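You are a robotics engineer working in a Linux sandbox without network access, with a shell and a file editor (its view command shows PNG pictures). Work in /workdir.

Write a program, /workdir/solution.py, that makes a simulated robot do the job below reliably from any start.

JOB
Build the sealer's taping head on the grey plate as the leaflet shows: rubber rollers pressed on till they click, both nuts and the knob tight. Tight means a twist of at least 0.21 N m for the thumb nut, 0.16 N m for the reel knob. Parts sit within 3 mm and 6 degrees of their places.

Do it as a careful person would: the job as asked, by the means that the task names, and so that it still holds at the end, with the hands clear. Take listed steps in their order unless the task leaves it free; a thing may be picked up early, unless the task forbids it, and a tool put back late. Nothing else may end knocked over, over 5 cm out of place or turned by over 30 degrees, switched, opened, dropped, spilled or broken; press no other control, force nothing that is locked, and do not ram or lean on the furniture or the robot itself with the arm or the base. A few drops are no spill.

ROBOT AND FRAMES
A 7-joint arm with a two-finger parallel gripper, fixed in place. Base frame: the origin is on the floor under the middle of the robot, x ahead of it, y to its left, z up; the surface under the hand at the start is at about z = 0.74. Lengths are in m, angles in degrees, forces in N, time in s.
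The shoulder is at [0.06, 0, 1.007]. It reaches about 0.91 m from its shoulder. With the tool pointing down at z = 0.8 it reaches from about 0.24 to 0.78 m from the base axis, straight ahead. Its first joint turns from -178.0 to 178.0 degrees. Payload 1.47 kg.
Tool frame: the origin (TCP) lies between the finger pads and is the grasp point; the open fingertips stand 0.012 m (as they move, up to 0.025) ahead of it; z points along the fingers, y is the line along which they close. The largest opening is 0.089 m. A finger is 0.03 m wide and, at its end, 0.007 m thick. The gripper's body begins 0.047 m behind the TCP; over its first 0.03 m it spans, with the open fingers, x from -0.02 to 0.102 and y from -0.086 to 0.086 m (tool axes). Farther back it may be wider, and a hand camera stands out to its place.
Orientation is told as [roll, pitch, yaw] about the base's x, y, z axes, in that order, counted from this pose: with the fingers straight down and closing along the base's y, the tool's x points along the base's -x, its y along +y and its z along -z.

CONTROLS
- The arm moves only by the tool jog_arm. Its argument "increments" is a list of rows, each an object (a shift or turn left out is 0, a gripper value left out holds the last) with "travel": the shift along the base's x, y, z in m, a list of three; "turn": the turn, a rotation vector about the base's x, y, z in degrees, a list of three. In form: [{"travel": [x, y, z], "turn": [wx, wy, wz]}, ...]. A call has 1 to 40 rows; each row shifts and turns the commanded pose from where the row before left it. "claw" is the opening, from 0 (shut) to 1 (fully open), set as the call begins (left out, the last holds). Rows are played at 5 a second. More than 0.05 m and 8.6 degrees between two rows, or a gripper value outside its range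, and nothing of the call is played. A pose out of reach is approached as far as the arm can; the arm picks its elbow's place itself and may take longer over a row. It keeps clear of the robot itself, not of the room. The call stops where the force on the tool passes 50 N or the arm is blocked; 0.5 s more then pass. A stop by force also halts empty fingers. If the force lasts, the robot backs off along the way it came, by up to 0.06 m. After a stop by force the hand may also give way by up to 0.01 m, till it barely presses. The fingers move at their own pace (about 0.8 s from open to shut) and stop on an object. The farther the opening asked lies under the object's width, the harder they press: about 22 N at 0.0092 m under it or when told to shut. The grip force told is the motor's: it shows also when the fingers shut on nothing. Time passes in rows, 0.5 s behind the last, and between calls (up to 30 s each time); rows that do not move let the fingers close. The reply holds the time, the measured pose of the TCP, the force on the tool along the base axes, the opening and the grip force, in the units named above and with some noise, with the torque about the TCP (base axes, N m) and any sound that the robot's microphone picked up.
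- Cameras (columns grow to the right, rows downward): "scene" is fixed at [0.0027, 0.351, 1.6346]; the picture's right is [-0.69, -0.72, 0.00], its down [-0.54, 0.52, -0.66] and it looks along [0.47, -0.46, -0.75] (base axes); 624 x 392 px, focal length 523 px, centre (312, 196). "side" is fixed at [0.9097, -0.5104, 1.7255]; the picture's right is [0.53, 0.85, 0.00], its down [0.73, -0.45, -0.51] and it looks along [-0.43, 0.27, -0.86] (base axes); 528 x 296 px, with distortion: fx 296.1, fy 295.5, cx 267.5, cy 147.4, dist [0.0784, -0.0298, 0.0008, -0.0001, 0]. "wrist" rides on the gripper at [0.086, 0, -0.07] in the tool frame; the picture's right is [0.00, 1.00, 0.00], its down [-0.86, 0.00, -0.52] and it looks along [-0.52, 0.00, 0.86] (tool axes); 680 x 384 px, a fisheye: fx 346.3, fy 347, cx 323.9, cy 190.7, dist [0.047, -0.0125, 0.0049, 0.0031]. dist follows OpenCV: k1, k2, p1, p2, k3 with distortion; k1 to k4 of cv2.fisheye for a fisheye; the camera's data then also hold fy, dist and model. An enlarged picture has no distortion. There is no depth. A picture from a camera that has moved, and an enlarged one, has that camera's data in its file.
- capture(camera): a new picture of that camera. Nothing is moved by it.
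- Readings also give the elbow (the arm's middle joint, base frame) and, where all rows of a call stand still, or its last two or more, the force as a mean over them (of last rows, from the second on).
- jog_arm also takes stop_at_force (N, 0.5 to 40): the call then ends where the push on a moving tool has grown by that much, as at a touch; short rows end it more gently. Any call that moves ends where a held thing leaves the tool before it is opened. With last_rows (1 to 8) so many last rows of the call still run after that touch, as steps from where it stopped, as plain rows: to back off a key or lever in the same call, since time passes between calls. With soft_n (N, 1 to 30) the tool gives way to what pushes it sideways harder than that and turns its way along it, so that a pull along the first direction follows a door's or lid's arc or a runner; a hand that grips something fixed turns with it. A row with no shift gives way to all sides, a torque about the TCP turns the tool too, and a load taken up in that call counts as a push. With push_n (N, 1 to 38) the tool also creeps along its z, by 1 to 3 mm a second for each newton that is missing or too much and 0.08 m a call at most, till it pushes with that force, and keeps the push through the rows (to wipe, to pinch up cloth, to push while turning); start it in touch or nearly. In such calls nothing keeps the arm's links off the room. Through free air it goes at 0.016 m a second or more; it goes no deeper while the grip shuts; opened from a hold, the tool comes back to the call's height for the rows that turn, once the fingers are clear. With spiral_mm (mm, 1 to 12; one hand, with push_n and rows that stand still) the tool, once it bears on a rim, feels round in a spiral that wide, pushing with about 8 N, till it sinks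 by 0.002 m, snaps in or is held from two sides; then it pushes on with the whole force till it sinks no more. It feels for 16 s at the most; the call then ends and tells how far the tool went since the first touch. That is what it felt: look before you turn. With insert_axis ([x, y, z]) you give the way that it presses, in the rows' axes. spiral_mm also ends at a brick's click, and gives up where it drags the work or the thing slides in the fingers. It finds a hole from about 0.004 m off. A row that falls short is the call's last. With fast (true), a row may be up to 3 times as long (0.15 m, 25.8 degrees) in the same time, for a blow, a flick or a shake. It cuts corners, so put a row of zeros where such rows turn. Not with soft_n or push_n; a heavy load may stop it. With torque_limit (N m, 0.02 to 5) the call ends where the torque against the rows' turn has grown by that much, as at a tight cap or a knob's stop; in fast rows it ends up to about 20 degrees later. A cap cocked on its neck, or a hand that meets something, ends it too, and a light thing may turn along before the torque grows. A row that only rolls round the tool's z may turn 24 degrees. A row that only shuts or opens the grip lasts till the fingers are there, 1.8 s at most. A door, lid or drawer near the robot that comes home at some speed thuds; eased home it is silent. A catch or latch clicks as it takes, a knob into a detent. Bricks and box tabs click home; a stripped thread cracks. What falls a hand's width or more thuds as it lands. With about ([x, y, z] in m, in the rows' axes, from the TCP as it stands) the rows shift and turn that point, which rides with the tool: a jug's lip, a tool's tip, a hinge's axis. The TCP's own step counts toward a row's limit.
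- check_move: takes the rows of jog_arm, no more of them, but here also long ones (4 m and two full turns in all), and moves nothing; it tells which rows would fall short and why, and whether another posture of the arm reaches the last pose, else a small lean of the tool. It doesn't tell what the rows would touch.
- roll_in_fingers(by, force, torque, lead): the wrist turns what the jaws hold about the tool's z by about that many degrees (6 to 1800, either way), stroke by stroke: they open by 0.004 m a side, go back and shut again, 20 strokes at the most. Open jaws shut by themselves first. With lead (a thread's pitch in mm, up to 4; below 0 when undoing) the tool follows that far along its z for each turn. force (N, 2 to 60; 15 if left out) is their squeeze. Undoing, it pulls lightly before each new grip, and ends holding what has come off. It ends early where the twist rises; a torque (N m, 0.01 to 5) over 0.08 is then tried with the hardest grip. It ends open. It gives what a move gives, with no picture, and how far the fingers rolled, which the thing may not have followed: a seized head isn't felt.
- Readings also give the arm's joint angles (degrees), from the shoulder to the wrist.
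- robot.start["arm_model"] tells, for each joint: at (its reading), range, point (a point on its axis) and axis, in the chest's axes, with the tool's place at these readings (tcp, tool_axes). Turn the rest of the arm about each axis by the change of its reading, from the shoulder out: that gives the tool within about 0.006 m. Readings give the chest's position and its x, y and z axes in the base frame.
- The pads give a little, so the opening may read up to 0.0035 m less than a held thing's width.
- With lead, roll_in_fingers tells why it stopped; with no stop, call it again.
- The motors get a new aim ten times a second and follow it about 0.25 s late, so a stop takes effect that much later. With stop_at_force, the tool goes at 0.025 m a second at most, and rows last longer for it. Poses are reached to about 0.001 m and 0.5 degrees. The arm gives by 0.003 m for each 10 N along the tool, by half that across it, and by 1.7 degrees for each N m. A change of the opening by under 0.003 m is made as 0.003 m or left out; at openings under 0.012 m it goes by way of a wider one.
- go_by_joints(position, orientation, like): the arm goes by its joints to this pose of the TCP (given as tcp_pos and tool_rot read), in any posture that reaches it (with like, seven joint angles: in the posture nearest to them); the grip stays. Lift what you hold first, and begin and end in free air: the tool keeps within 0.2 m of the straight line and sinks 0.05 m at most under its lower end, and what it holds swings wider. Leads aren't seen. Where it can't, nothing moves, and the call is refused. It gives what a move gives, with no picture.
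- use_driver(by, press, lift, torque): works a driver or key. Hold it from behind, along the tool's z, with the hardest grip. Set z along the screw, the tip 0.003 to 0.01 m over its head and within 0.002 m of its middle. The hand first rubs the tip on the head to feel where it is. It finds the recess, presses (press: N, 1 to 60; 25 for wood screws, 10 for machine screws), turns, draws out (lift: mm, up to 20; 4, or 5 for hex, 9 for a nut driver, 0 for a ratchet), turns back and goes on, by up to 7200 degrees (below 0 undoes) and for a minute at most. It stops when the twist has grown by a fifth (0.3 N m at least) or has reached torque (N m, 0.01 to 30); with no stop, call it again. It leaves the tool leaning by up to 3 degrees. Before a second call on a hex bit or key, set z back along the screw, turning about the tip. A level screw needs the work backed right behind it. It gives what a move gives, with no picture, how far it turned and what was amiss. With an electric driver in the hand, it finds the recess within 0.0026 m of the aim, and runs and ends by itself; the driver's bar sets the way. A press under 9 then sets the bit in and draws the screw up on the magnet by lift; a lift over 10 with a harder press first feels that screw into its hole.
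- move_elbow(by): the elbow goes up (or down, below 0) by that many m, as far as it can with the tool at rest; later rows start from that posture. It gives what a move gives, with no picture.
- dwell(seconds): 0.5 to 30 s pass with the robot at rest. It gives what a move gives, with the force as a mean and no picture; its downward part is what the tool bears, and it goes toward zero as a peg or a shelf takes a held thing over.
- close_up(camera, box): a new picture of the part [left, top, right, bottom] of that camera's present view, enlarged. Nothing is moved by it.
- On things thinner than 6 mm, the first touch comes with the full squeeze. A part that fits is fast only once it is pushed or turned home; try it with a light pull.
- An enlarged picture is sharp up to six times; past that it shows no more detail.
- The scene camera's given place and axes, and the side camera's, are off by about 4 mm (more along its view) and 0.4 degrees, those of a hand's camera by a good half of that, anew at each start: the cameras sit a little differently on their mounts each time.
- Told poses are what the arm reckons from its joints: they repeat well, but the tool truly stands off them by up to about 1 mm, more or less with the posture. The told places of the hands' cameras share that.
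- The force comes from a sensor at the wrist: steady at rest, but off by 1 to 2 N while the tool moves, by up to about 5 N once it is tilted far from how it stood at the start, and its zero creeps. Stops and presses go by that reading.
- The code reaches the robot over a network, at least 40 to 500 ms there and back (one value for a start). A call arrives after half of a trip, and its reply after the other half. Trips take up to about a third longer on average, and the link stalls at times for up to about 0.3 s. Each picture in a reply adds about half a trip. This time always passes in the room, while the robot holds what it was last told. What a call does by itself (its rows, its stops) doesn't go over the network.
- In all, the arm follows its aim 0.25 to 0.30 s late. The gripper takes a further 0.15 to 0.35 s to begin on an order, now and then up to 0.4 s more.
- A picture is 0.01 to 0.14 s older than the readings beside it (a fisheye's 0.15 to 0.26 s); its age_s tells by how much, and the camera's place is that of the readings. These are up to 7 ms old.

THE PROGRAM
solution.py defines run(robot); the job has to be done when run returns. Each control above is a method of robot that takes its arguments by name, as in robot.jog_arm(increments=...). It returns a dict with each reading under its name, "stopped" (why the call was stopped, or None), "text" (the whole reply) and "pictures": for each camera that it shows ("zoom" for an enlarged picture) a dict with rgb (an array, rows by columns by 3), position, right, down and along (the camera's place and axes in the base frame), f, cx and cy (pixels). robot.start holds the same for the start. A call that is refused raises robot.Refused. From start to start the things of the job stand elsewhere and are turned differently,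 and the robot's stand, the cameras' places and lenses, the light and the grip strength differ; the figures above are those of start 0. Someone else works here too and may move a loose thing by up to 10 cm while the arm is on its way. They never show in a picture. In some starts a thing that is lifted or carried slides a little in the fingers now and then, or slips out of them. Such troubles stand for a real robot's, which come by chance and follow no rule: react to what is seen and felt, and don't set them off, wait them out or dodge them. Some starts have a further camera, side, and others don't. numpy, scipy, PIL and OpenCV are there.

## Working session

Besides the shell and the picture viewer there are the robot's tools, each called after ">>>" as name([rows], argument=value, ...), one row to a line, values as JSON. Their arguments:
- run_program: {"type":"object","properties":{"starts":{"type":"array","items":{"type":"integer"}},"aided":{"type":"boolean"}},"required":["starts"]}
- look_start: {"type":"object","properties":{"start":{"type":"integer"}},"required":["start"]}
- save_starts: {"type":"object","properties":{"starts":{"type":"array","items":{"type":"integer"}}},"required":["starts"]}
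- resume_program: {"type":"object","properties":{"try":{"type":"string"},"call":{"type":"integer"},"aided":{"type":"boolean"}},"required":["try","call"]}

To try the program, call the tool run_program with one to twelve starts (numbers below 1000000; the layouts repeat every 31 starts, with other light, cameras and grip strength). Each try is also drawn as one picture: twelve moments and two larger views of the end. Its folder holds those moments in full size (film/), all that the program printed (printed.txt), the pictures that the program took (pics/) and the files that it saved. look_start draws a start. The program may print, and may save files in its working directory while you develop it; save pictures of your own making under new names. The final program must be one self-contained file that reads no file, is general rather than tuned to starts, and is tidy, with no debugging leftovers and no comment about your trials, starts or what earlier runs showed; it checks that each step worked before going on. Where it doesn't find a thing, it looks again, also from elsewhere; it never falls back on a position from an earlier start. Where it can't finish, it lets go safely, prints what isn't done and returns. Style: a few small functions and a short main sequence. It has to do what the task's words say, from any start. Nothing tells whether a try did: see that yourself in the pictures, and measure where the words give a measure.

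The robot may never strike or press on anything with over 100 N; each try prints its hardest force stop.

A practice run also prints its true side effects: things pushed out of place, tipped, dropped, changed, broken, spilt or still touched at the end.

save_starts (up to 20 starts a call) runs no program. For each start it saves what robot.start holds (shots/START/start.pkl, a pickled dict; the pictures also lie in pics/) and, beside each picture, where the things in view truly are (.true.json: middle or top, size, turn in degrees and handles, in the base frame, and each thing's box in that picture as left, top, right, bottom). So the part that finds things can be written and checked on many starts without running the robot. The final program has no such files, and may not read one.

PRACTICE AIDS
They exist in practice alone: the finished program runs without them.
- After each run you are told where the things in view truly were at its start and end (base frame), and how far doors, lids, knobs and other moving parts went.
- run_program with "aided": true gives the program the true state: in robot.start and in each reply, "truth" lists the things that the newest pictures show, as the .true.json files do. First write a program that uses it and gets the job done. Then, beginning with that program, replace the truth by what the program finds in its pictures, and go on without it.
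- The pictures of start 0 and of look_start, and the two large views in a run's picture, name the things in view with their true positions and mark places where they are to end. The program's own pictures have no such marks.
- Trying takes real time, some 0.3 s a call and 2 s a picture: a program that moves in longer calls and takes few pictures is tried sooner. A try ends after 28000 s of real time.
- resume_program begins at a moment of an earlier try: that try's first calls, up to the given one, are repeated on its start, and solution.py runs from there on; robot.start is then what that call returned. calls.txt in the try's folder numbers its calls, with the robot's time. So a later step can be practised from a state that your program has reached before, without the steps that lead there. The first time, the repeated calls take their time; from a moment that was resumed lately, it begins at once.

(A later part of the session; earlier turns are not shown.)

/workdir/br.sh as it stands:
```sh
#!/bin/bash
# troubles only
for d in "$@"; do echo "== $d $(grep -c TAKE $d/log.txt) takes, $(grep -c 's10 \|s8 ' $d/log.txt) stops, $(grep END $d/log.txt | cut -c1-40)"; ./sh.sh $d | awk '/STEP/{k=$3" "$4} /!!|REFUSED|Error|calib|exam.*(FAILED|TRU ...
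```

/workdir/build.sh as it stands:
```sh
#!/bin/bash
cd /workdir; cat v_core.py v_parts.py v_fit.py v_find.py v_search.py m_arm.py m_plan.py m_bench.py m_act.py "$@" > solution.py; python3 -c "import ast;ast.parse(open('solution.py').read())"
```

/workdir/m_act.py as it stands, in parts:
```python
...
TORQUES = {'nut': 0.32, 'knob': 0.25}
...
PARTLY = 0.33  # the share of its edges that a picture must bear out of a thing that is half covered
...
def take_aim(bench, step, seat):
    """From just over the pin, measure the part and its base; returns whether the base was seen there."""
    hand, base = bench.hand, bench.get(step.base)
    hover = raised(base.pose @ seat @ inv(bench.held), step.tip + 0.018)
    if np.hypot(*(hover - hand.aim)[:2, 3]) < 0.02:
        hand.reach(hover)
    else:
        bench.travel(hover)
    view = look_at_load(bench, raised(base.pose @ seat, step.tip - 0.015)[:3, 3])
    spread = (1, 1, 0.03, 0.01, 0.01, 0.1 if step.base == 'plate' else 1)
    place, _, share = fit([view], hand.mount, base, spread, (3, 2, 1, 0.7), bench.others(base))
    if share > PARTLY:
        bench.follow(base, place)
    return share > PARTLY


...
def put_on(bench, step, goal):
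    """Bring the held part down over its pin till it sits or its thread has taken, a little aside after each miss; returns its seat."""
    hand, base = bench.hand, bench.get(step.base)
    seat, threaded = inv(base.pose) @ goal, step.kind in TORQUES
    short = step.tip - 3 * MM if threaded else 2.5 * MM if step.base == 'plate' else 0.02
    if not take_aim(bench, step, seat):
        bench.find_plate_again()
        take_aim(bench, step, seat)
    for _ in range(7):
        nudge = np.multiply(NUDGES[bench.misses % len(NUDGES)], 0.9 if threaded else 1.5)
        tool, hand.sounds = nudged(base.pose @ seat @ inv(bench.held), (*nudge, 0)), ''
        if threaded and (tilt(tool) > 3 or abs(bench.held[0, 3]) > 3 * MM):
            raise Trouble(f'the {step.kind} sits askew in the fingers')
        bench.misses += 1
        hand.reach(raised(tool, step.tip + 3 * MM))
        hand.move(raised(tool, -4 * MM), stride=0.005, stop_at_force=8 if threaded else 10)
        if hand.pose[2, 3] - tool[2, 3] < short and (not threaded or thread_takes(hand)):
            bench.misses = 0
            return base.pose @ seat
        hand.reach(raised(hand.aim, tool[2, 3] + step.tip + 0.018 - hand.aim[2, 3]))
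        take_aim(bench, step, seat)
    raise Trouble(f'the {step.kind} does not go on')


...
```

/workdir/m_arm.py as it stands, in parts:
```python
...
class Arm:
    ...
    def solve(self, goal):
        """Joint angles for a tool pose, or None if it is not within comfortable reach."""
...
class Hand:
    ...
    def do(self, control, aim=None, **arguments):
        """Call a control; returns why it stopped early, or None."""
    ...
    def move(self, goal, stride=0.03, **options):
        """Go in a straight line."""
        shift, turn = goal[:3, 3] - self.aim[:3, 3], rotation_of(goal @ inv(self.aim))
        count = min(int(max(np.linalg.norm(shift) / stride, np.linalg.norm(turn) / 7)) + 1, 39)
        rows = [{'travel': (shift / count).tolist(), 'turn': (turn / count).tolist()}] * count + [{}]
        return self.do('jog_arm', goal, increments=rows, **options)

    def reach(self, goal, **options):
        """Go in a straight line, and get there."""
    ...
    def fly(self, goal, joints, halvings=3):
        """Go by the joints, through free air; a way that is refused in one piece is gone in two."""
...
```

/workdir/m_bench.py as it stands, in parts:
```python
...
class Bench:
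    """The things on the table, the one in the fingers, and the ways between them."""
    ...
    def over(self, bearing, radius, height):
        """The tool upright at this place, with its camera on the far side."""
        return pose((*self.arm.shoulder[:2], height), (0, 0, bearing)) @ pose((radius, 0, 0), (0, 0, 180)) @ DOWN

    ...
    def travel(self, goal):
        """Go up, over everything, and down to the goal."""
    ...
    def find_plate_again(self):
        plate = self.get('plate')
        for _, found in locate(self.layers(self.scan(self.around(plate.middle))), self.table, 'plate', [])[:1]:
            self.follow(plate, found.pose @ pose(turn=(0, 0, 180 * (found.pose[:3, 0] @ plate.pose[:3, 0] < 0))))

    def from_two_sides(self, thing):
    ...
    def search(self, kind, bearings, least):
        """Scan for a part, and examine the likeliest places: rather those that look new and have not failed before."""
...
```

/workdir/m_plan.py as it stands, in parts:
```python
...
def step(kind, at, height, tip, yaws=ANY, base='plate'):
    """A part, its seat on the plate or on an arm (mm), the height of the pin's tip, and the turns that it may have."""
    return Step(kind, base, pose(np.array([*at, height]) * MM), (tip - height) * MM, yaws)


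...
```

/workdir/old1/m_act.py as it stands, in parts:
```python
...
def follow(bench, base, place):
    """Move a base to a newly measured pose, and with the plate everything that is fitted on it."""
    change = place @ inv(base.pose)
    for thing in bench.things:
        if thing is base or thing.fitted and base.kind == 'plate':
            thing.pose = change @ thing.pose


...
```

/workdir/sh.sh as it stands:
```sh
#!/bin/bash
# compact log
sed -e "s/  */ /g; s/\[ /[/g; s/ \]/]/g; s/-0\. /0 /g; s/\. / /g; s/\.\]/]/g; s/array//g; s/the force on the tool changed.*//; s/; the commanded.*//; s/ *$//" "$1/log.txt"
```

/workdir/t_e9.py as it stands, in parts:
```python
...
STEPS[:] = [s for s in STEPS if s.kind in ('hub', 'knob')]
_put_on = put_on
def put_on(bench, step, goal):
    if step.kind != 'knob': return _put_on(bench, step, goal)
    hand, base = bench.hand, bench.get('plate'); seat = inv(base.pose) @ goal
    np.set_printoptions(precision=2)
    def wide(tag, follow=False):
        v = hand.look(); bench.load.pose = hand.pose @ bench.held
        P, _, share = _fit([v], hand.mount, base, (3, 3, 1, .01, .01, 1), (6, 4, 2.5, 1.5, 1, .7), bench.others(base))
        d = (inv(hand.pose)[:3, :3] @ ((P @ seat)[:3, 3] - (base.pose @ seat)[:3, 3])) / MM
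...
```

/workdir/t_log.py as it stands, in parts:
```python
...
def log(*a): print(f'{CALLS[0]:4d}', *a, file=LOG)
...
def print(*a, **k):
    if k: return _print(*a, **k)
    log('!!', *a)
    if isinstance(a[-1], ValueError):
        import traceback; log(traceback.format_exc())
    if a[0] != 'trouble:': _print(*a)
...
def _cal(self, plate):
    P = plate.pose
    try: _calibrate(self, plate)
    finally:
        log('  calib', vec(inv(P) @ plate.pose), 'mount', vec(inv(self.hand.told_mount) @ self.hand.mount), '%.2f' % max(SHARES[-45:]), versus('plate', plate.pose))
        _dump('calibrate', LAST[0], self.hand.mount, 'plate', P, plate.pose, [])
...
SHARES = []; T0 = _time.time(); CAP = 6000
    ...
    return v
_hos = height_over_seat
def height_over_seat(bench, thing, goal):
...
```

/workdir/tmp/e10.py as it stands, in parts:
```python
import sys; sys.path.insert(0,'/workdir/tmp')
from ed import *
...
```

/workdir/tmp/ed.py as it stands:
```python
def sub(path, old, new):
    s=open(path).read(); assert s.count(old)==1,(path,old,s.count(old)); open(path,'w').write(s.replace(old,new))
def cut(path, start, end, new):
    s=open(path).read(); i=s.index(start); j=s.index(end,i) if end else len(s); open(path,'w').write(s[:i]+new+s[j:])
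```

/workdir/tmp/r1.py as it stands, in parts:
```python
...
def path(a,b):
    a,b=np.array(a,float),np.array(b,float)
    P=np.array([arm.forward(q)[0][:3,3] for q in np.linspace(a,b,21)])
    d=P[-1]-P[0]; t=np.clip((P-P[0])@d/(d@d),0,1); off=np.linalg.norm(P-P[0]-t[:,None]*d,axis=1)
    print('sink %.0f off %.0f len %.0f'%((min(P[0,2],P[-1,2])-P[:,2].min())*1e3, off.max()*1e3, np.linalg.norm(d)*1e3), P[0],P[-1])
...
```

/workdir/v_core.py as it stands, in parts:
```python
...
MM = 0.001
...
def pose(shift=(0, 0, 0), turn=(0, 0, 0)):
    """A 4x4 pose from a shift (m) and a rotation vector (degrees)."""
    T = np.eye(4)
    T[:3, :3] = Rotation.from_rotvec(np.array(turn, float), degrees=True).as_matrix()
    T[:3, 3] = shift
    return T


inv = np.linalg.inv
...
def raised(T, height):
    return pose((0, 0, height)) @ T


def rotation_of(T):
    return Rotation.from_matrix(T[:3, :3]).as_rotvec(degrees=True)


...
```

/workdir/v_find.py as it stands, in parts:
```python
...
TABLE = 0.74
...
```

```bash
cd /workdir; cat > tmp/e11.py <<'EOF'
import sys; sys.path.insert(0,'/workdir/tmp')
from ed import *
sub('m_act.py',"returns whether the base was seen there.","returns whether the base was clearly seen there.")
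sub('m_act.py',"""        bench.follow(base, place)
    return share > PARTLY
""","""        bench.follow(base, place)
    return share > 0.5
""")
sub('m_act.py',"""    short = step.tip - 3 * MM if threaded else 2.5 * MM if step.base == 'plate' else 0.02
    if not take_aim(bench, step, seat):
        bench.find_plate_again()
        take_aim(bench, step, seat)
    for _ in range(7):
""","""    short = 9 * MM if step.base == 'plate' else 20 * MM
    for _ in range(7):
        if not take_aim(bench, step, seat) or bench.misses % 5 == 4:
            bench.find_plate_again()
            take_aim(bench, step, seat)
""")
sub('m_act.py',"""        hand.reach(raised(hand.aim, tool[2, 3] + step.tip + 0.018 - hand.aim[2, 3]))
        take_aim(bench, step, seat)
    raise""","""        hand.move(raised(hand.aim, tool[2, 3] + step.tip + 0.018 - hand.aim[2, 3]), stride=0.005, stop_at_force=20)
    raise""")
sub('t_log.py',"_hos = height_over_seat","""_put_on = put_on
def put_on(bench, step, goal):
    goal = _put_on(bench, step, goal); h = bench.hand
    if step.kind in TORQUES:
        R = inv(goal @ inv(bench.held))[:3, :3]; P = h.pose @ bench.held
        log('  ENGAGED', step.kind, 'off %s F %s' % tuple(np.round(v, 2).tolist() for v in (R @ (P - goal)[:3, 3] / MM, R @ np.array(h.reading['force']))))
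    return goal
_hos = height_over_seat""")
EOF
python3 tmp/e11.py; grep -h "locate plate" runs/02[6-9]*/log.txt | sed -e "s/  */ /g; s/array//g" | awk '$1>100' | cut -c1-220; cat > tmp/ta.py <<'EOF'
import glob,re,collections,numpy as np
S=collections.defaultdict(list)
for d in sorted(glob.glob('/workdir/runs/02[78]_*')):
    for l in open(d+'/log.txt'):
        m=re.match(r'\s*\d+ STEP (.*) clock',l)
        if m: kind=m[1]
        m=re.search(r'fit take_aim .*\] (\d\.\d\d)',l)
        if m: S[kind].append(float(m[1]))
for k,v in S.items(): print(k,len(v),np.sort(v)[:6],np.median(v))
EOF
python3 tmp/ta.py
```

```text
 345 locate plate True [(1.98, ([470.7, 294.9, 749.6]), 0), (1.41, ([492.7, 269.4, 749.6]), 0)] TRUE [ 5.1 2.5 -0.9] tilt 0/0
 500 locate plate True [(1.93, ([471. , 295.1, 749.6]), 0), (1.35, ([492.6, 270.6, 749.6]), 0)] TRUE [ 4.7 2.4 -0.9] tilt 0/0
 614 locate plate True [(1.98, ([470.7, 295.2, 749.6]), 0), (1.35, ([489.1, 274. , 749.6]), 0)] TRUE [ 5.1 2.2 -0.9] tilt 0/0
 728 locate plate True [(1.97, ([470.8, 295. , 749.6]), 0), (1.41, ([491.7, 270.8, 749.6]), 0)] TRUE [ 5. 2.5 -0.9] tilt 0/0
 842 locate plate True [(2.08, ([470.9, 295.4, 749.6]), 0), (1.45, ([494.7, 268.1, 749.6]), 0)] TRUE [ 5. 2. -0.9] tilt 0/0
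 956 locate plate True [(2.03, ([470.9, 295. , 749.6]), 0), (1.4, ([492.4, 270.3, 749.6]), 0)] TRUE [ 4.8 2.4 -0.9] tilt 0/0
1070 locate plate True [(2.04, ([470.9, 295.2, 749.6]), 0), (1.43, ([492.3, 270.4, 749.6]), 0)] TRUE [ 5. 2.1 -0.9] tilt 0/0
1184 locate plate True [(2.04, ([471. , 295.2, 749.6]), 0), (1.45, ([492.1, 270.9, 749.6]), 0)] TRUE [ 4.8 2.1 -0.9] tilt 0/0
1298 locate plate True [(1.91, ([470.9, 295.6, 749.6]), 0), (1.35, ([492.8, 270.7, 749.6]), 0)] TRUE [ 4.9 1.8 -0.8] tilt 0/0
1412 locate plate True [(2.06, ([471. , 295.2, 749.6]), 0), (1.4, ([489.2, 274.1, 749.6]), 0)] TRUE [ 4.7 2.3 -0.9] tilt 0/0
1526 locate plate True [(1.83, ([471. , 295.1, 749.6]), 0), (1.44, ([492.3, 271. , 749.6]), 0)] TRUE [ 4.7 2.4 -0.9] tilt 0/0
1640 locate plate True [(1.86, ([471.8, 294.4, 749.6]), 0), (1.44, ([492.3, 270.8, 749.6]), 0)] TRUE [ 3.8 3.2 -0.9] tilt 0/0
1754 locate plate True [(1.99, ([470.8, 295.1, 749.6]), 0), (1.39, ([491.9, 270.7, 749.6]), 0)] TRUE [ 4.9 2.3 -0.9] tilt 0/0
1868 locate plate True [(1.97, ([471.1, 295.4, 749.6]), 0), (1.36, ([492.6, 270.8, 749.6]), 0)] TRUE [ 4.8 2. -0.8] tilt 0/0
1982 locate plate True [(2.01, ([470.9, 295.2, 749.6]), 0), (1.41, ([492. , 270.7, 749.6]), 0)] TRUE [ 4.8 2.2 -0.9] tilt 0/0
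3290 locate plate True [(1.33, ([468.7, 291.8, 749.6]), 0), (1.1, ([482.5, 268.8, 749.6]), 0)] TRUE [ 5.1 1.6 -0.9] tilt 0/0
3404 locate plate True [(1.39, ([466.1, 290.3, 749.6]), 0), (1.11, ([479.5, 267.1, 749.6]), 0)] TRUE [ 4.7 2.1 -0.9] tilt 0/0
 129 locate plate True [(1.46, ([534.3, 156.5, 749.6]), 1), (1.1, ([544.7, 144.9, 749.6]), 0)] TRUE [ 3.5 2.1 -0.8] tilt 0/1
 790 locate plate True [(1.5, ([523.5, 205.6, 749.6]), 0), (1.03, ([498.6, 223.4, 749.6]), 0)] 
1189 locate plate [(1.47, ([471.7, 294.7, 749.6]), 0), (1.13, ([487. , 276.4, 749.6]), 0), (1.07, ([457.5, 311.6, 749.6]), 0)] 
1245 locate plate [(1.4, ([468.3, 291.1, 749.6]), 0), (1.12, ([483. , 272.5, 749.6]), 0), (1.07, ([458.6, 303.4, 749.6]), 0)] 
 966 locate plate [(1.14, ([553.6, 247. , 749.6]), 0), (0.89, ([542. , 258.2, 749.6]), 0), (0.77, ([566.8, 234.4, 749.6]), 0)] 
long arm 15 [0.59 0.61 0.63 0.63 0.63 0.64] 0.64
knurled roller 16 [0.57 0.67 0.7  0.75 0.82 0.85] 0.865
guide roller 31 [0.2  0.2  0.2  0.2  0.2  0.21] 0.25
spacer 251 [0.18 0.18 0.18 0.18 0.18 0.18] 0.2
cover 38 [0.56 0.56 0.58 0.58 0.59 0.59] 0.645
nut 46 [0.49 0.53 0.53 0.56 0.57 0.58] 0.775
red roller 18 [0.77 0.78 0.82 0.83 0.83 0.85] 0.895
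brush 15 [0.26 0.29 0.33 0.61 0.62 0.68] 0.76
hub 15 [0.65 0.87 0.94 0.96 0.97 0.98] 0.98
tape 14 [0.51 0.75 0.78 0.85 0.87 0.92] 0.925
knob 184 [0. 0. 0. 0. 0. 0.] 0.33
short arm 13 [0.5  0.58 0.62 0.66 0.67 0.68] 0.7
black roller 13 [0.65 0.89 0.91 0.92 0.92 0.94] 0.94
```

```bash
cd /workdir; cat > tmp/e12.py <<'EOF'
import sys; sys.path.insert(0,'/workdir/tmp')
from ed import *
sub('m_act.py',"    return share > 0.5\n","    return share > 0.45\n")
sub('m_bench.py',"""            self.follow(plate, found.pose @ pose(turn=(0, 0, 180 * (found.pose[:3, 0] @ plate.pose[:3, 0] < 0))))
""","""            place = pose(turn=(0, 0, (rotation_of(found.pose @ inv(plate.pose))[2] + 90) % 180 - 90)) @ plate.pose
            place[:2, 3] = found.pose[:2, 3]
            self.follow(plate, place)
""")
sub('t_log.py',"'%.2f' % max(SHARES[-45:])","'%.2f>%.2f' % (max(SHARES[-46:-1]), SHARES[-1])")
EOF
python3 tmp/e12.py; ./build.sh t_log.py
```

```text
(no output)
```

>>> run_program(starts=[217,219,220,221,222,224,227,229], aided=true)

```text
start 217: the program ran to its end; ended at 1645 s after 529 calls; force stops 0; side effects: none; picture: runs/030_start217/film.png
truly, at the start (base frame, m): taping head plate middle [0.472, -0.201, 0.784], turned -84.0 degrees; long swing arm middle [0.645, 0.169, 0.77], turned 117.0 degrees; short swing arm middle [0.327, 0.064, 0.77], turned 162.0 degrees; knurled roller middle [0.387, -0.001, 0.767], turned 75.0 degrees; guide roller middle [0.673, 0.007, 0.767], turned 72.0 degrees; spacer tube middle [0.429, 0.073, 0.769], turned 41.0 degrees; spacer tube middle [0.652, -0.111, 0.769], turned 155.0 degrees; wiping brush middle [0.614, -0.204, 0.764], turned 73.0 degrees; cover plate middle [0.3, -0.297, 0.748], turned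 98.0 degrees; reel hub middle [0.542, -0.453, 0.772], turned -61.0 degrees; parcel tape roll middle [0.43, -0.648, 0.764], turned -97.0 degrees; rubber roller middle [0.526, 0.266, 0.757], turned 131.0 degrees; rubber roller middle [0.322, -0.116, 0.757], turned -54.0 degrees; thumb nut middle [0.691, -0.5, 0.747], turned -18.0 degrees; thumb nut middle [0.357, -0.486, 0.747], turned -112.0 degrees; reel knob middle [0.416, -0.533, 0.75], turned 74.0 degrees
truly, at the end (base frame, m): taping head plate middle [0.472, -0.201, 0.784], turned -84.0 degrees; long swing arm middle [0.46, -0.081, 0.782], turned 177.0 degrees; short swing arm middle [0.481, -0.196, 0.782], turned -162.0 degrees; knurled roller middle [0.509, -0.117, 0.779], turned -9.0 degrees; guide roller middle [0.513, -0.151, 0.779], turned -72.0 degrees; spacer tube middle [0.519, -0.219, 0.781], turned -43.0 degrees; spacer tube middle [0.502, -0.05, 0.781], turned 130.0 degrees; wiping brush middle [0.428, -0.142, 0.776], turned -84.0 degrees; cover plate middle [0.511, -0.134, 0.818], turned 95.0 degrees; reel hub middle [0.497, -0.305, 0.784], turned -85.0 degrees; parcel tape roll middle [0.498, -0.305, 0.779], turned -75.0 degrees; rubber roller middle [0.414, -0.079, 0.784], turned 173.0 degrees; rubber roller middle [0.446, -0.208, 0.784], turned 167.0 degrees; thumb nut middle [0.519, -0.219, 0.822], turned -16.0 degrees; thumb nut middle [0.502, -0.05, 0.822], turned -99.0 degrees; reel knob middle [0.497, -0.304, 0.827], turned 102.0 degrees
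the taping head is built

start 219: the program ran to its end; ended at 1473 s after 459 calls; force stops 0; side effects: none; picture: runs/030_start219/film.png
truly, at the start (base frame, m): taping head plate middle [0.535, -0.02, 0.784], turned -90.0 degrees; long swing arm middle [0.434, 0.292, 0.77], turned -174.0 degrees; short swing arm middle [0.368, 0.36, 0.77], turned -160.0 degrees; knurled roller middle [0.397, 0.183, 0.767], turned 128.0 degrees; guide roller middle [0.588, 0.307, 0.775], turned -123.0 degrees; spacer tube middle [0.479, 0.24, 0.769], turned 52.0 degrees; spacer tube middle [0.696, -0.001, 0.769], turned -150.0 degrees; wiping brush middle [0.474, 0.181, 0.764], turned -80.0 degrees; cover plate middle [0.379, -0.055, 0.748], turned 114.0 degrees; reel hub middle [0.661, -0.272, 0.772], turned -67.0 degrees; parcel tape roll middle [0.671, -0.469, 0.764], turned -109.0 degrees; rubber roller middle [0.527, 0.451, 0.757], turned -161.0 degrees; rubber roller middle [0.7, 0.137, 0.757], turned 38.0 degrees; thumb nut middle [0.483, -0.233, 0.747], turned -31.0 degrees; thumb nut middle [0.394, -0.332, 0.747], turned -8.0 degrees; reel knob middle [0.503, -0.326, 0.75], turned -49.0 degrees
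truly, at the end (base frame, m): taping head plate middle [0.535, -0.02, 0.784], turned -90.0 degrees; long swing arm middle [0.535, 0.101, 0.782], turned 171.0 degrees; short swing arm middle [0.544, -0.016, 0.782], turned -168.0 degrees; knurled roller middle [0.58, 0.059, 0.779], turned 157.0 degrees; guide roller middle [0.58, 0.025, 0.779], turned -63.0 degrees; spacer tube middle [0.58, -0.042, 0.781], turned -68.0 degrees; spacer tube middle [0.58, 0.128, 0.781], turned -76.0 degrees; wiping brush middle [0.497, 0.044, 0.776], turned -90.0 degrees; cover plate middle [0.58, 0.042, 0.818], turned -90.0 degrees; reel hub middle [0.55, -0.125, 0.784], turned -90.0 degrees; parcel tape roll middle [0.551, -0.125, 0.779], turned -98.0 degrees; rubber roller middle [0.49, 0.109, 0.784], turned 37.0 degrees; rubber roller middle [0.509, -0.024, 0.784], turned -169.0 degrees; thumb nut middle [0.58, 0.128, 0.822], turned 12.0 degrees; thumb nut middle [0.58, -0.042, 0.822], turned -19.0 degrees; reel knob middle [0.55, -0.125, 0.827], turned -29.0 degrees
the taping head is built

start 220: the program ran to its end; ended at 1607 s after 523 calls; force stops 0; side effects: none; picture: runs/030_start220/film.png
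truly, at the start (base frame, m): taping head plate middle [0.488, -0.238, 0.784], turned -94.0 degrees; long swing arm middle [0.472, 0.309, 0.77], turned 37.0 degrees; short swing arm middle [0.295, 0.127, 0.77], turned -108.0 degrees; knurled roller middle [0.379, 0.019, 0.767], turned -10.0 degrees; guide roller middle [0.58, 0.042, 0.775], turned 117.0 degrees; spacer tube middle [0.442, 0.032, 0.769], turned 78.0 degrees; spacer tube middle [0.536, 0.236, 0.769], turned 174.0 degrees; wiping brush middle [0.631, -0.044, 0.764], turned 60.0 degrees; cover plate middle [0.325, -0.131, 0.748], turned -98.0 degrees; reel hub middle [0.485, -0.492, 0.772], turned 168.0 degrees; parcel tape roll middle [0.539, -0.69, 0.764], turned -24.0 degrees; rubber roller middle [0.365, 0.087, 0.757], turned 122.0 degrees; rubber roller middle [0.653, -0.148, 0.757], turned 27.0 degrees; thumb nut middle [0.412, -0.694, 0.747], turned 32.0 degrees; thumb nut middle [0.332, -0.454, 0.747], turned 6.0 degrees; reel knob middle [0.35, -0.579, 0.75], turned -125.0 degrees
truly, at the end (base frame, m): taping head plate middle [0.487, -0.238, 0.784], turned -94.0 degrees; long swing arm middle [0.494, -0.117, 0.782], turned 168.0 degrees; short swing arm middle [0.496, -0.234, 0.782], turned -171.0 degrees; knurled roller middle [0.537, -0.161, 0.779], turned -104.0 degrees; guide roller middle [0.535, -0.195, 0.779], turned 8.0 degrees; spacer tube middle [0.541, -0.094, 0.781], turned -1.0 degrees; spacer tube middle [0.53, -0.263, 0.781], turned 65.0 degrees; wiping brush middle [0.453, -0.172, 0.776], turned -94.0 degrees; cover plate middle [0.536, -0.178, 0.818], turned -94.0 degrees; reel hub middle [0.496, -0.344, 0.784], turned 176.0 degrees; parcel tape roll middle [0.497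, -0.345, 0.779], turned 13.0 degrees; rubber roller middle [0.449, -0.107, 0.784], turned 167.0 degrees; rubber roller middle [0.46, -0.24, 0.784], turned -15.0 degrees; thumb nut middle [0.53, -0.263, 0.822], turned 58.0 degrees; thumb nut middle [0.541, -0.093, 0.822], turned 6.0 degrees; reel knob middle [0.495, -0.344, 0.827], turned -95.0 degrees
the taping head is built

start 221: the program ran to its end; ended at 1392 s after 481 calls; force stops 0; side effects: none; picture: runs/030_start221/film.png
truly, at the start (base frame, m): taping head plate middle [0.493, -0.208, 0.784], turned -94.0 degrees; long swing arm middle [0.432, 0.256, 0.77], turned 52.0 degrees; short swing arm middle [0.322, -0.146, 0.77], turned 138.0 degrees; knurled roller middle [0.614, -0.138, 0.767], turned -123.0 degrees; guide roller middle [0.643, 0.028, 0.767], turned -44.0 degrees; spacer tube middle [0.533, 0.264, 0.769], turned 134.0 degrees; spacer tube middle [0.438, 0.009, 0.769], turned -178.0 degrees; wiping brush middle [0.707, 0.132, 0.764], turned 23.0 degrees; cover plate middle [0.31, -0.311, 0.748], turned -81.0 degrees; reel hub middle [0.482, -0.457, 0.772], turned 56.0 degrees; parcel tape roll middle [0.587, -0.611, 0.764], turned 113.0 degrees; rubber roller middle [0.364, 0.048, 0.757], turned 67.0 degrees; rubber roller middle [0.41, 0.145, 0.757], turned -34.0 degrees; thumb nut middle [0.359, -0.507, 0.747], turned 153.0 degrees; thumb nut middle [0.362, -0.6, 0.747], turned -64.0 degrees; reel knob middle [0.468, -0.628, 0.75], turned 127.0 degrees
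truly, at the end (base frame, m): taping head plate middle [0.492, -0.208, 0.784], turned -94.0 degrees; long swing arm middle [0.5, -0.087, 0.782], turned 167.0 degrees; short swing arm middle [0.501, -0.204, 0.782], turned -171.0 degrees; knurled roller middle [0.542, -0.13, 0.779], turned 158.0 degrees; guide roller middle [0.54, -0.165, 0.779], turned -137.0 degrees; spacer tube middle [0.535, -0.232, 0.781], turned 40.0 degrees; spacer tube middle [0.546, -0.063, 0.781], turned 44.0 degrees; wiping brush middle [0.459, -0.142, 0.776], turned -94.0 degrees; cover plate middle [0.541, -0.148, 0.818], turned -94.0 degrees; reel hub middle [0.5, -0.314, 0.784], turned 86.0 degrees; parcel tape roll middle [0.499, -0.313, 0.779], turned 92.0 degrees; rubber roller middle [0.455, -0.077, 0.784], turned 166.0 degrees; rubber roller middle [0.465, -0.21, 0.784], turned 157.0 degrees; thumb nut middle [0.546, -0.063, 0.822], turned 162.0 degrees; thumb nut middle [0.535, -0.233, 0.822], turned -57.0 degrees; reel knob middle [0.5, -0.314, 0.827], turned 160.0 degrees
the taping head is built

start 222: the program ran to its end; ended at 1495 s after 537 calls; force stops 0; side effects: none; picture: runs/030_start222/film.png
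truly, at the start (base frame, m): taping head plate middle [0.555, 0.32, 0.784], turned -44.0 degrees; long swing arm middle [0.292, 0.406, 0.77], turned -32.0 degrees; short swing arm middle [0.179, 0.39, 0.77], turned -24.0 degrees; knurled roller middle [0.569, 0.483, 0.767], turned -178.0 degrees; guide roller middle [0.199, 0.615, 0.767], turned 14.0 degrees; spacer tube middle [0.608, 0.457, 0.769], turned 145.0 degrees; spacer tube middle [0.34, 0.337, 0.769], turned 26.0 degrees; wiping brush middle [0.282, 0.325, 0.764], turned -52.0 degrees; cover plate middle [0.462, 0.166, 0.748], turned -9.0 degrees; reel hub middle [0.727, 0.108, 0.772], turned -173.0 degrees; parcel tape roll middle [0.928, 0.115, 0.764], turned -55.0 degrees; rubber roller middle [0.209, 0.504, 0.757], turned 103.0 degrees; rubber roller middle [0.361, 0.63, 0.765], turned -80.0 degrees; thumb nut middle [0.813, -0.025, 0.747], turned 80.0 degrees; thumb nut middle [0.621, -0.041, 0.747], turned 58.0 degrees; reel knob middle [0.89, -0.047, 0.75], turned -147.0 degrees
truly, at the end (base frame, m): taping head plate middle [0.554, 0.319, 0.784], turned -44.0 degrees; long swing arm middle [0.466, 0.402, 0.782], turned -142.0 degrees; short swing arm middle [0.557, 0.328, 0.782], turned -121.0 degrees; knurled roller middle [0.527, 0.407, 0.779], turned 154.0 degrees; guide roller middle [0.552, 0.383, 0.779], turned 179.0 degrees; spacer tube middle [0.478, 0.453, 0.781], turned 176.0 degrees; spacer tube middle [0.601, 0.336, 0.781], turned -47.0 degrees; wiping brush middle [0.482, 0.336, 0.776], turned -43.0 degrees; cover plate middle [0.539, 0.395, 0.818], turned -43.0 degrees; reel hub middle [0.641, 0.257, 0.784], turned -133.0 degrees; parcel tape roll middle [0.641, 0.257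, 0.779], turned -95.0 degrees; rubber roller middle [0.431, 0.374, 0.784], turned -128.0 degrees; rubber roller middle [0.539, 0.297, 0.784], turned -151.0 degrees; thumb nut middle [0.601, 0.336, 0.822], turned 72.0 degrees; thumb nut middle [0.478, 0.453, 0.822], turned 81.0 degrees; reel knob middle [0.64, 0.257, 0.827], turned -124.0 degrees
the taping head is built

start 224: the program ran to its end; ended at 1634 s after 810 calls; force stops 0; side effects: head nut2 on the floor; picture: runs/030_start224/film.png
truly, at the start (base frame, m): taping head plate middle [0.445, 0.257, 0.784], turned -44.0 degrees; long swing arm middle [0.092, 0.646, 0.77], turned -135.0 degrees; short swing arm middle [0.267, 0.393, 0.77], turned -121.0 degrees; knurled roller middle [0.165, 0.4, 0.767], turned 105.0 degrees; guide roller middle [0.203, 0.483, 0.767], turned 92.0 degrees; spacer tube middle [0.111, 0.417, 0.769], turned 81.0 degrees; spacer tube middle [0.283, 0.706, 0.769], turned 133.0 degrees; wiping brush middle [0.355, 0.678, 0.764], turned -73.0 degrees; cover plate middle [0.373, 0.117, 0.748], turned -33.0 degrees; reel hub middle [0.725, 0.157, 0.772], turned -116.0 degrees; parcel tape roll middle [0.845, 0.002, 0.764], turned -137.0 degrees; rubber roller middle [0.453, 0.443, 0.757], turned -30.0 degrees; rubber roller middle [0.554, 0.352, 0.757], turned 50.0 degrees; thumb nut middle [0.634, 0.268, 0.747], turned 35.0 degrees; thumb nut middle [0.768, -0.112, 0.747], turned 71.0 degrees; reel knob middle [0.682, 0.004, 0.75], turned -148.0 degrees
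truly, at the end (base frame, m): taping head plate middle [0.445, 0.257, 0.784], turned -44.0 degrees; long swing arm middle [0.358, 0.341, 0.782], turned -143.0 degrees; short swing arm middle [0.448, 0.266, 0.782], turned -122.0 degrees; knurled roller middle [0.419, 0.345, 0.779], turned 1.0 degrees; guide roller middle [0.443, 0.32, 0.779], turned -13.0 degrees; spacer tube middle [0.37, 0.392, 0.781], turned 82.0 degrees; spacer tube middle [0.492, 0.274, 0.781], turned 39.0 degrees; wiping brush middle [0.355, 0.678, 0.764], turned -73.0 degrees; cover plate middle [0.431, 0.334, 0.818], turned -44.0 degrees; reel hub middle [0.725, 0.157, 0.772], turned -116.0 degrees; parcel tape roll middle [0.845, 0.002, 0.764], turned -137.0 degrees; rubber roller middle [0.453, 0.443, 0.757], turned -30.0 degrees; rubber roller middle [0.554, 0.352, 0.757], turned 50.0 degrees; thumb nut middle [0.37, 0.392, 0.822], turned 64.0 degrees; thumb nut middle [-2.157, 1.391, 0.014], turned 174.0 degrees; reel knob middle [0.682, 0.004, 0.75], turned -148.0 degrees
not done: nut, red roller, black roller, brush, hub, tape, knob

start 227: the program ran to its end; ended at 2140 s after 909 calls; force stops 0; side effects: none; picture: runs/030_start227/film.png
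truly, at the start (base frame, m): taping head plate middle [0.43, -0.347, 0.784], turned -90.0 degrees; long swing arm middle [0.615, 0.148, 0.77], turned 64.0 degrees; short swing arm middle [0.3, 0.07, 0.77], turned -82.0 degrees; knurled roller middle [0.48, 0.155, 0.767], turned 136.0 degrees; guide roller middle [0.551, -0.307, 0.767], turned 20.0 degrees; spacer tube middle [0.317, -0.026, 0.769], turned 107.0 degrees; spacer tube middle [0.628, -0.212, 0.769], turned 57.0 degrees; wiping brush middle [0.355, 0.027, 0.764], turned -69.0 degrees; cover plate middle [0.272, -0.164, 0.748], turned 81.0 degrees; reel hub middle [0.593, -0.419, 0.772], turned 95.0 degrees; parcel tape roll middle [0.503, -0.695, 0.764], turned 154.0 degrees; rubber roller middle [0.429, -0.131, 0.757], turned 90.0 degrees; rubber roller middle [0.687, 0.045, 0.757], turned 162.0 degrees; thumb nut middle [0.294, -0.439, 0.747], turned -16.0 degrees; thumb nut middle [0.278, -0.382, 0.747], turned -121.0 degrees; reel knob middle [0.327, -0.631, 0.75], turned 179.0 degrees
truly, at the end (base frame, m): taping head plate middle [0.428, -0.347, 0.784], turned -89.0 degrees; long swing arm middle [0.427, -0.226, 0.782], turned 173.0 degrees; short swing arm middle [0.438, -0.343, 0.782], turned -167.0 degrees; knurled roller middle [0.472, -0.266, 0.779], turned 32.0 degrees; guide roller middle [0.473, -0.3, 0.779], turned 6.0 degrees; spacer tube middle [0.474, -0.369, 0.781], turned 33.0 degrees; spacer tube middle [0.472, -0.198, 0.781], turned 113.0 degrees; wiping brush middle [0.39, -0.284, 0.776], turned -90.0 degrees; cover plate middle [0.473, -0.284, 0.818], turned 91.0 degrees; reel hub middle [0.445, -0.452, 0.784], turned 90.0 degrees; parcel tape roll middle [0.445, -0.453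, 0.779], turned 113.0 degrees; rubber roller middle [0.381, -0.22, 0.784], turned 163.0 degrees; rubber roller middle [0.402, -0.352, 0.784], turned 148.0 degrees; thumb nut middle [0.474, -0.368, 0.822], turned -64.0 degrees; thumb nut middle [0.472, -0.198, 0.822], turned -109.0 degrees; reel knob middle [0.445, -0.451, 0.826], turned -165.0 degrees
the taping head is built

start 229: the program ran to its end; ended at 1682 s after 656 calls; force stops 0; side effects: none; picture: runs/030_start229/film.png
truly, at the start (base frame, m): taping head plate middle [0.467, -0.247, 0.784], turned -86.0 degrees; long swing arm middle [0.431, 0.186, 0.77], turned -74.0 degrees; short swing arm middle [0.322, 0.063, 0.77], turned 173.0 degrees; knurled roller middle [0.678, 0.082, 0.767], turned -135.0 degrees; guide roller middle [0.635, -0.139, 0.767], turned 95.0 degrees; spacer tube middle [0.525, 0.092, 0.777], turned 68.0 degrees; spacer tube middle [0.361, 0.19, 0.769], turned -123.0 degrees; wiping brush middle [0.384, -0.013, 0.764], turned 3.0 degrees; cover plate middle [0.313, -0.184, 0.748], turned -74.0 degrees; reel hub middle [0.506, -0.517, 0.772], turned 160.0 degrees; parcel tape roll middle [0.465, -0.669, 0.764], turned 145.0 degrees; rubber roller middle [0.675, 0.199, 0.757], turned -11.0 degrees; rubber roller middle [0.637, -0.307, 0.757], turned 78.0 degrees; thumb nut middle [0.316, -0.386, 0.747], turned 75.0 degrees; thumb nut middle [0.588, -0.669, 0.747], turned 157.0 degrees; reel knob middle [0.394, -0.538, 0.75], turned 39.0 degrees
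truly, at the end (base frame, m): taping head plate middle [0.465, -0.247, 0.784], turned -86.0 degrees; long swing arm middle [0.456, -0.127, 0.782], turned 176.0 degrees; short swing arm middle [0.475, -0.243, 0.782], turned -162.0 degrees; knurled roller middle [0.504, -0.164, 0.779], turned 140.0 degrees; guide roller middle [0.507, -0.198, 0.779], turned -50.0 degrees; spacer tube middle [0.499, -0.097, 0.781], turned -115.0 degrees; spacer tube middle [0.512, -0.266, 0.781], turned 122.0 degrees; wiping brush middle [0.423, -0.187, 0.776], turned -86.0 degrees; cover plate middle [0.506, -0.182, 0.818], turned -86.0 degrees; reel hub middle [0.489, -0.352, 0.784], turned -176.0 degrees; parcel tape roll middle [0.49, -0.352, 0.779], turned -154.0 degrees; rubber roller middle [0.411, -0.124, 0.784], turned 149.0 degrees; rubber roller middle [0.44, -0.254, 0.784], turned 174.0 degrees; thumb nut middle [0.499, -0.096, 0.822], turned 90.0 degrees; thumb nut middle [0.512, -0.266, 0.822], turned 163.0 degrees; reel knob middle [0.489, -0.351, 0.827], turned 63.0 degrees
the taping head is built
```

```bash
cd /workdir; ./br.sh runs/030_* | cut -c1-170; grep -h ENGAGED runs/030_*/log.txt | sort -k3,3 | cut -c1-100
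```

```text
== runs/030_start217 21 takes, 8 stops,  529 END wall 2562
 58 calib [0.4 -1.6 0 -0.2 0.1 -0.3] mount [-0.8 -2.4 -0.7 -0.4 0 0.2] 0.51>0.51 <>
 289 !! stopped in row 5: the held thing left the tool <red roller>
 332 conf red roller [0 0 0] [0 0 0] 0.00 multi 0.15 TRUE [30 -51 -0] tilt 0/0 <red roller>
 351 !! the red roller is not where it was <red roller>
 529 !! the taping head is built <knob clock>
== runs/030_start219 18 takes, 7 stops,  459 END wall 2082
 58 calib [-0.4 3.7 0 -0.3 -0.1 -0.1] mount [3.2 -2.3 -2.1 -0.1 0 -0] 0.60>0.60 <>
 459 !! the taping head is built <knob clock>
== runs/030_start220 21 takes, 8 stops,  523 END wall 2464
 58 calib [-0.5 0.4 0 -0.2 0 -0] mount [-0.5 -0.7 -1 0 0.1 0] 0.53>0.53 <>
 220 !! the nut sits askew in the fingers <nut clock>
 393 conf black roller [-3.5 -2 0] [0 0 -0] 0.98 TRUE [1.5 1 0.9] tilt 176/0 <black roller>
 396 conf black roller [-0.6 0 0] [0 -0.1 -0.1] 0.98 TRUE [2.1 1 0.9] tilt 176/0 <black roller>
 523 !! the taping head is built <knob clock>
== runs/030_start221 19 takes, 6 stops,  481 END wall 2231
 58 calib [-1.1 -0.6 -0.1 -0.4 0.1 -0] mount [0.1 -2 -1.8 -0.2 -0.1 -0] 0.53>0.53 <>
 481 !! the taping head is built <knob clock>
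== runs/030_start222 22 takes, 3 stops,  537 END wall 2206
 46 calib [-2 1.6 0 0 0 -0.1] mount [-0.4 -1.6 -0.2 0.1 0.1 0] 0.53>0.53 <>
 217 conf nut [0 0 0] [0 0 -0] 0.00 multi 0.10 flip 0.02 TRUE [-13.6 84.8 -0.4] tilt 0/0 <nut clock>
 236 !! the nut is not where it was <nut clock>
 537 !! the taping head is built <knob clock>
== runs/030_start224 10 takes, 2 stops,  810 END wall 2181
 46 calib [1 1.2 -0.1 -0.3 0.5 0.2] mount [0.3 0.3 -4.6 -0.3 0.2 -0] 0.56>0.56 <>
 246 !! the held thing left the tool <nut clock>
 331 exam nut ok [424.9 372.9 765.7] [-6.9 -9.7 0] [-0.4 0.4 -172.9] best 1.00 last 0.97 TRUE [-47.1 29.7 56.2] tilt 0/90 <nut clock>
 346 !! there is no room to take the nut <nut clock>
 386 exam nut ok [442.9 353.4 765.8] [-11.1 -5.5 -0.1] [0.4 -0.4 -0.8] best 1.00 last 0.91 TRUE [-61 44.9 56.2] tilt 0/90 <nut clock>
 398 !! there is no room to take the nut <nut clock>
 471 exam nut ok [423.1 374 765.7] [-9.1 -10.1 0] [0.2 0.3 6.9] best 1.00 last 0.97 TRUE [-44.9 27.2 56.2] tilt 0/90 <nut clock>
 486 !! there is no room to take the nut <nut clock>
 526 exam nut ok [437 364.7 765.4] [-9 -13.7 0.3] [-2.2 1.9 -3.6] best 1.00 last 0.91 TRUE [-57.1 42 56.2] tilt 0/90 <nut clock>
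 541 !! there is no room to take the nut <nut clock>
 614 exam nut ok [466.8 332.2 765.7] [-10 -12 0] [-1.1 0.9 174.1] best 1.00 last 0.87 TRUE [-85.9 72.6 56.2] tilt 0/90 <nut clock>
 629 !! there is no room to take the nut <nut clock>
 669 exam nut ok [471.1 328.7 765.8] [-12.4 -12.2 -0] [1.7 1.8 -177.5] best 1.00 last 0.88 TRUE [-87.9 76.4 56.2] tilt 0/90 <nut clock>
 684 !! there is no room to take the nut <nut clock>
 757 exam nut ok [446.8 352.2 765.7] [-12 -8.2 0] [-0.6 0.4 175.7] best 1.00 last 0.90 TRUE [-64 48.9 56.2] tilt 0/90 <nut clock>
 769 !! there is no room to take the nut <nut clock>
 809 exam nut ok [444.5 354.9 765] [-12.1 -8.5 0.8] [-0.4 -0.4 179.1] best 1.00 last 0.90 TRUE [-61.5 46.5 56.2] tilt 0/90 <nut clock>
 810 !! not done: nut, red roller, black roller, brush, hub, tape, knob <nut clock>
== runs/030_start227 32 takes, 9 stops,  908 END wall 2903
 58 calib [-0.1 1.5 0 -0.3 -0.3 0.2] mount [-1.2 -1.5 -4.5 0 0.3 -0.1] 0.51>0.52 <>
 109 !! the held thing left the tool <short arm>
 201 !! stopped in row 5: the held thing left the tool <spacer clock>
 333 !! stopped in row 5: the held thing left the tool <nut clock>
 352 exam nut ok [343.3 -380.1 748.6] [2.3 2.2 3.5] [-168.3 4.7 -42.1] best 0.40 last 0.37 TRUE [-2 0 2.9] tilt 123/29 <nut clock>
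 352 TAKE nut [345.6 -377.9 752] tilt 22/151 >30/0 awk28 [-62 16 0 143 -53 0 -60] <nut clock>
 356 conf nut [0 0 0] [0 0 0] 0.28 multi 0.26 flip 0.16 TRUE [-2 0 2.9] tilt 123/29 <nut clock>
 372 !! the nut is not where it was <nut clock>
 415 exam nut ok [348.8 -378.9 760.6] [-1.1 0.7 -9.6] [19.2 13 -0.7] best 0.39 last 0.37 TRUE [-4.4 -0.2 6.1] tilt 123/23 <nut clock>
 419 conf nut [0 0 0] [0 0 0] 0.28 multi 0.28 flip 0.17 TRUE [-4.4 -0.2 6.1] tilt 123/23 <nut clock>
 441 exam nut FAILED [342.6 -379 760.6] [0 0 0] [0 0 -0] best 0.35 last 0.31 TRUE [0.4 1 -3.3] tilt 123/0 <nut clock>
 441 !! the nut is not where it was <nut clock>
 484 exam nut ok [346.5 -382.5 765.5] [5.6 8.1 0.9] [16.8 15.1 20.1] best 0.36 last 0.28 TRUE [-10.3 -3.8 -10] tilt 123/71 <nut clock>
 488 conf nut [0 0 0] [0 0 -0] 0.07 multi 0.41 TRUE [-10.3 -3.8 -10] tilt 123/71 <nut clock>
 504 !! the nut is not where it was <nut clock>
 544 exam nut ok [346.5 -384.2 765.3] [-1.2 6.4 -11.5] [0.4 -3.4 5.6] best 0.38 last 0.27 TRUE [-3.5 -0.1 2.2] tilt 123/90 <nut clock>
 548 conf nut [1.6 -0.6 0] [0 0 -1.6] 0.36 multi 0.34 TRUE [-5.1 0.5 2.2] tilt 123/90 <nut clock>
 551 conf nut [2.5 0.3 0] [0 0 -5.6] 0.44 multi 0.44 TRUE [-7.6 0.3 2.2] tilt 123/90 <nut clock>
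 568 !! the nut has shifted <nut clock>
 576 TAKE nut [633.5 152.9 746.1] tilt 60/180 >30/90 awk28 [27 48 0 130 27 -58 -1] <nut clock>
 608 REFUSED go_by_joints it found no way there; nothing moved <nut clock>
 676 conf red roller [0 0 0] [0 0 0] 0.04 multi 0.10 TRUE [88.8 27.1 -8.1] tilt 90/0 <red roller>
 696 !! the red roller is not where it was <red roller>
 697 TAKE red roller [709.6 -11.8 756.9] tilt 30/90 >60/0 awk34 [0 36 0 110 60 12 102] <red roller>
 705 conf red roller [2.2 0.6 0] [0 0 -1.3] 0.85 TRUE [-3.5 -1.4 0] tilt 90/90 <red roller>
 908 !! the taping head is built <knob clock>
== runs/030_start229 25 takes, 14 stops,  655 END wall 2664
 58 calib [-1.6 2.1 0 0.5 0.3 0.2] mount [-1.2 -1.8 1.6 0.1 0.3 -0.2] 0.47>0.48 <>
 152 !! the held thing left the tool <spacer clock>
 174 TAKE spacer [531 -110.8 760] tilt 33/90 >60/0 awk16 [-20 44 0 84 12 83 46] <spacer clock>
 185 !! stopped in row 5: the held thing left the tool <spacer clock>
 207 TAKE spacer [527.8 -139.9 760] tilt 0/90 >30/90 awk58 [-16 23 0 122 0 35 -21] <spacer clock>
 239 !! the held thing left the tool <spacer clock>
 274 REFUSED go_by_joints it found no way there; nothing moved <spacer clock>
 424 conf red roller [2.7 -1 0] [0 0.1 -2] 0.76 TRUE [-3.7 0 0] tilt 90/90 <red roller>
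 434 !! something is in the way on the table <red roller>
 501 conf black roller [-4.6 -1.8 0] [0 -0.1 -1.6] 0.63 multi 0.64 TRUE [5.1 2.2 0] tilt 90/90 <black roller>
 655 !! the taping head is built <knob clock>
 452   ENGAGED knob off [0.91, -0.9, -6.71] F [-1.1, -1.36, -0.2]
 474   ENGAGED knob off [0.96, -0.81, -6.82] F [-1.3, -1.42, -0.2]
 516   ENGAGED knob off [0.53, -1.21, -7.12] F [-0.53, -0.97, 0.6]
 522   ENGAGED knob off [0.3, -1.02, -7.24] F [-0.16, -1.29, 0.71]
 530   ENGAGED knob off [1.98, -0.43, -6.62] F [1.57, -2.56, 0.71]
 648   ENGAGED knob off [0.66, -0.2, -6.81] F [-0.46, 0.39, -0.4]
 901   ENGAGED knob off [1.51, -0.92, -7.05] F [0.48, -2.39, 1.1]
 219   ENGAGED nut off [1.32, -0.88, -6.46] F [3.14, -0.85, 0.89]
 221   ENGAGED nut off [0.86, -1.04, -6.28] F [0.29, -0.57, 0.3]
 222   ENGAGED nut off [-0.93, -0.22, -6.78] F [-2.36, 0.25, 0.2]
 228   ENGAGED nut off [2.11, -0.98, -6.15] F [2.65, -0.15, 1.39]
 243   ENGAGED nut off [0.98, -0.92, -5.97] F [-0.6, 0.35, 0.4]
 246   ENGAGED nut off [-0.96, -1.09, -6.65] F [-0.31, -0.28, 0.4]
 246   ENGAGED nut off [1.58, -0.91, -5.98] F [3.55, -0.42, 1.5]
 255   ENGAGED nut off [1.31, -1.95, -6.49] F [2.79, -0.35, -0.01]
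 265   ENGAGED nut off [1.06, -0.85, -6.49] F [0.61, -0.6, 0.5]
 288   ENGAGED nut off [1.83, -1.3, -6.2] F [0.18, -1.34, 0.69]
 297   ENGAGED nut off [1.76, 0.49, -6.18] F [1.55, 0.77, 0.2]
 316   ENGAGED nut off [0.37, -0.1, -6.42] F [-1.26, -0.21, -0.2]
 361   ENGAGED nut off [0.44, -0.7, -5.91] F [-1.16, -0.11, 1.1]
 405   ENGAGED nut off [2.1, -0.66, -5.71] F [1.39, -0.11, 1.1]
 635   ENGAGED nut off [2.81, -0.66, -5.97] F [3.93, -0.37, 1.39]
```

```bash
cd /workdir; sed -n '236,250p' runs/030_start224/calls.txt | cut -c1-260; ./sh.sh runs/030_start224 | awk '$1>=232 && $1<=262' | cut -c1-200; ls runs/030_start224 | grep -v "^f0\|^scan\|^state"
```

```text
236 662.8 s go_by_joints
237 665.0 s jog_arm
238 665.3 s close_up
239 666.8 s jog_arm
240 671.0 s jog_arm
241 671.3 s close_up
242 672.8 s jog_arm
243 674.1 s jog_arm
244 676.7 s jog_arm
245 678.8 s jog_arm
246 681.7 s go_by_joints
247 684.2 s jog_arm
248 687.1 s go_by_joints
249 688.4 s jog_arm
250 688.6 s capture
 234 seat nut -2.2 0.67
 234 STEP nut clock 651 wall 1164 cpu 164
 234 TAKE nut [767.7 -112.2 748.6] tilt 5/0 >5/0 [-10 61 0 57 2 57 -26]
 238 conf nut [-0.1 0.2 -0] [0 0 0] 0.70 flip 0.37
 241 conf nut [0.2 0 -0] [0 0 0] 0.73 flip 0.34
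 244 jog_ shut F [0.6 0.4 -0.5] z 27.7 w 28.1 g 28
 246 go_b F [-2.2 0.8 -0.6] z 151.4 w 0.0 g 22 the held thing left the tool thud
 246 !! trouble: the held thing left the tool
 247 LOSE nut
 248 go_b F [0.4 0.1 -0.2] z 320.3 w 36.0 g 0 thud, thud
 259 locate nut [(0.66, ([477.8, 319.7, 765.8]), 90), (0.27, ([453.3, 346.7, 765.7]), 89), (0.18, ([440.4, 360.3, 765.7]), 89)] TRUE [-107 73.2 56.2] tilt 0/90
 259 STEP nut clock 699 wall 1217 cpu 175
calls.txt
film
film.png
log.txt
pics
printed.txt
solution.py
```

```bash
cd /workdir; for d in runs/02[5-8]_* runs/030_*; do [ -f $d/log.txt ] && ./sh.sh $d | awk -v d=${d##*start} '/STEP/{k=$3} /!!.*left the tool/{printf "%s:%s:%s ", d,k,($0~/in row/?"jog":"joints")}'; done; echo
```

```text
126:short:jog 127:tape:jog 129:cover:joints 129:hub:jog 166:spacer:joints 169:spacer:joints 169:spacer:joints 169:spacer:jog 169:cover:jog 169:cover:jog 171:short:joints 171:nut:jog 172:nut:jog 174:nut:jog 174:nut:joints 174:hub:jog 164:nut:jog 164:black:joints 164:black:joints 187:spacer:jog 194:knurled:jog 194:black:jog 197:short:joints 197:short:jog 197:nut:jog 197:red:jog 197:hub:jog 200:nut:jog 201:black:jog 202:knurled:jog 202:nut:jog 202:hub:jog 205:spacer:joints 205:nut:joints 217:red:jog 224:nut:joints 227:short:joints 227:spacer:jog 227:nut:jog 229:spacer:joints 229:spacer:jog 229:spacer:joints 
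```

```bash
cd /workdir; cat > t_e10.py <<'EOF'


def run(robot):
    b = Bench(robot); h = b.hand
    b.travel(b.over(0, .5, TABLE + .25)); bearing = 0
    for d, tw in ((0, 0), (2, 0), (-4, 0), (6, 0), (-10, 0), (15, 0), (-25, 0), (50, 0), (0, 20), (0, 60), (0, -60)):
        bearing += d; T = b.over(bearing, .5, TABLE + .25) @ pose(turn=(0, 0, tw)); t = h.reading['clock']; P = h.pose
        h.fly(T, b.arm.solve(T)); print(d, tw, round(np.linalg.norm((h.pose - P)[:3, 3]), 3), round(h.reading['clock'] - t, 2))
    t = h.reading['clock']; h.do('jog_arm', h.aim, increments=[{}]); print('jog1', round(h.reading['clock'] - t, 2))
EOF
./build.sh t_e10.py
```

```text
(no output)
```

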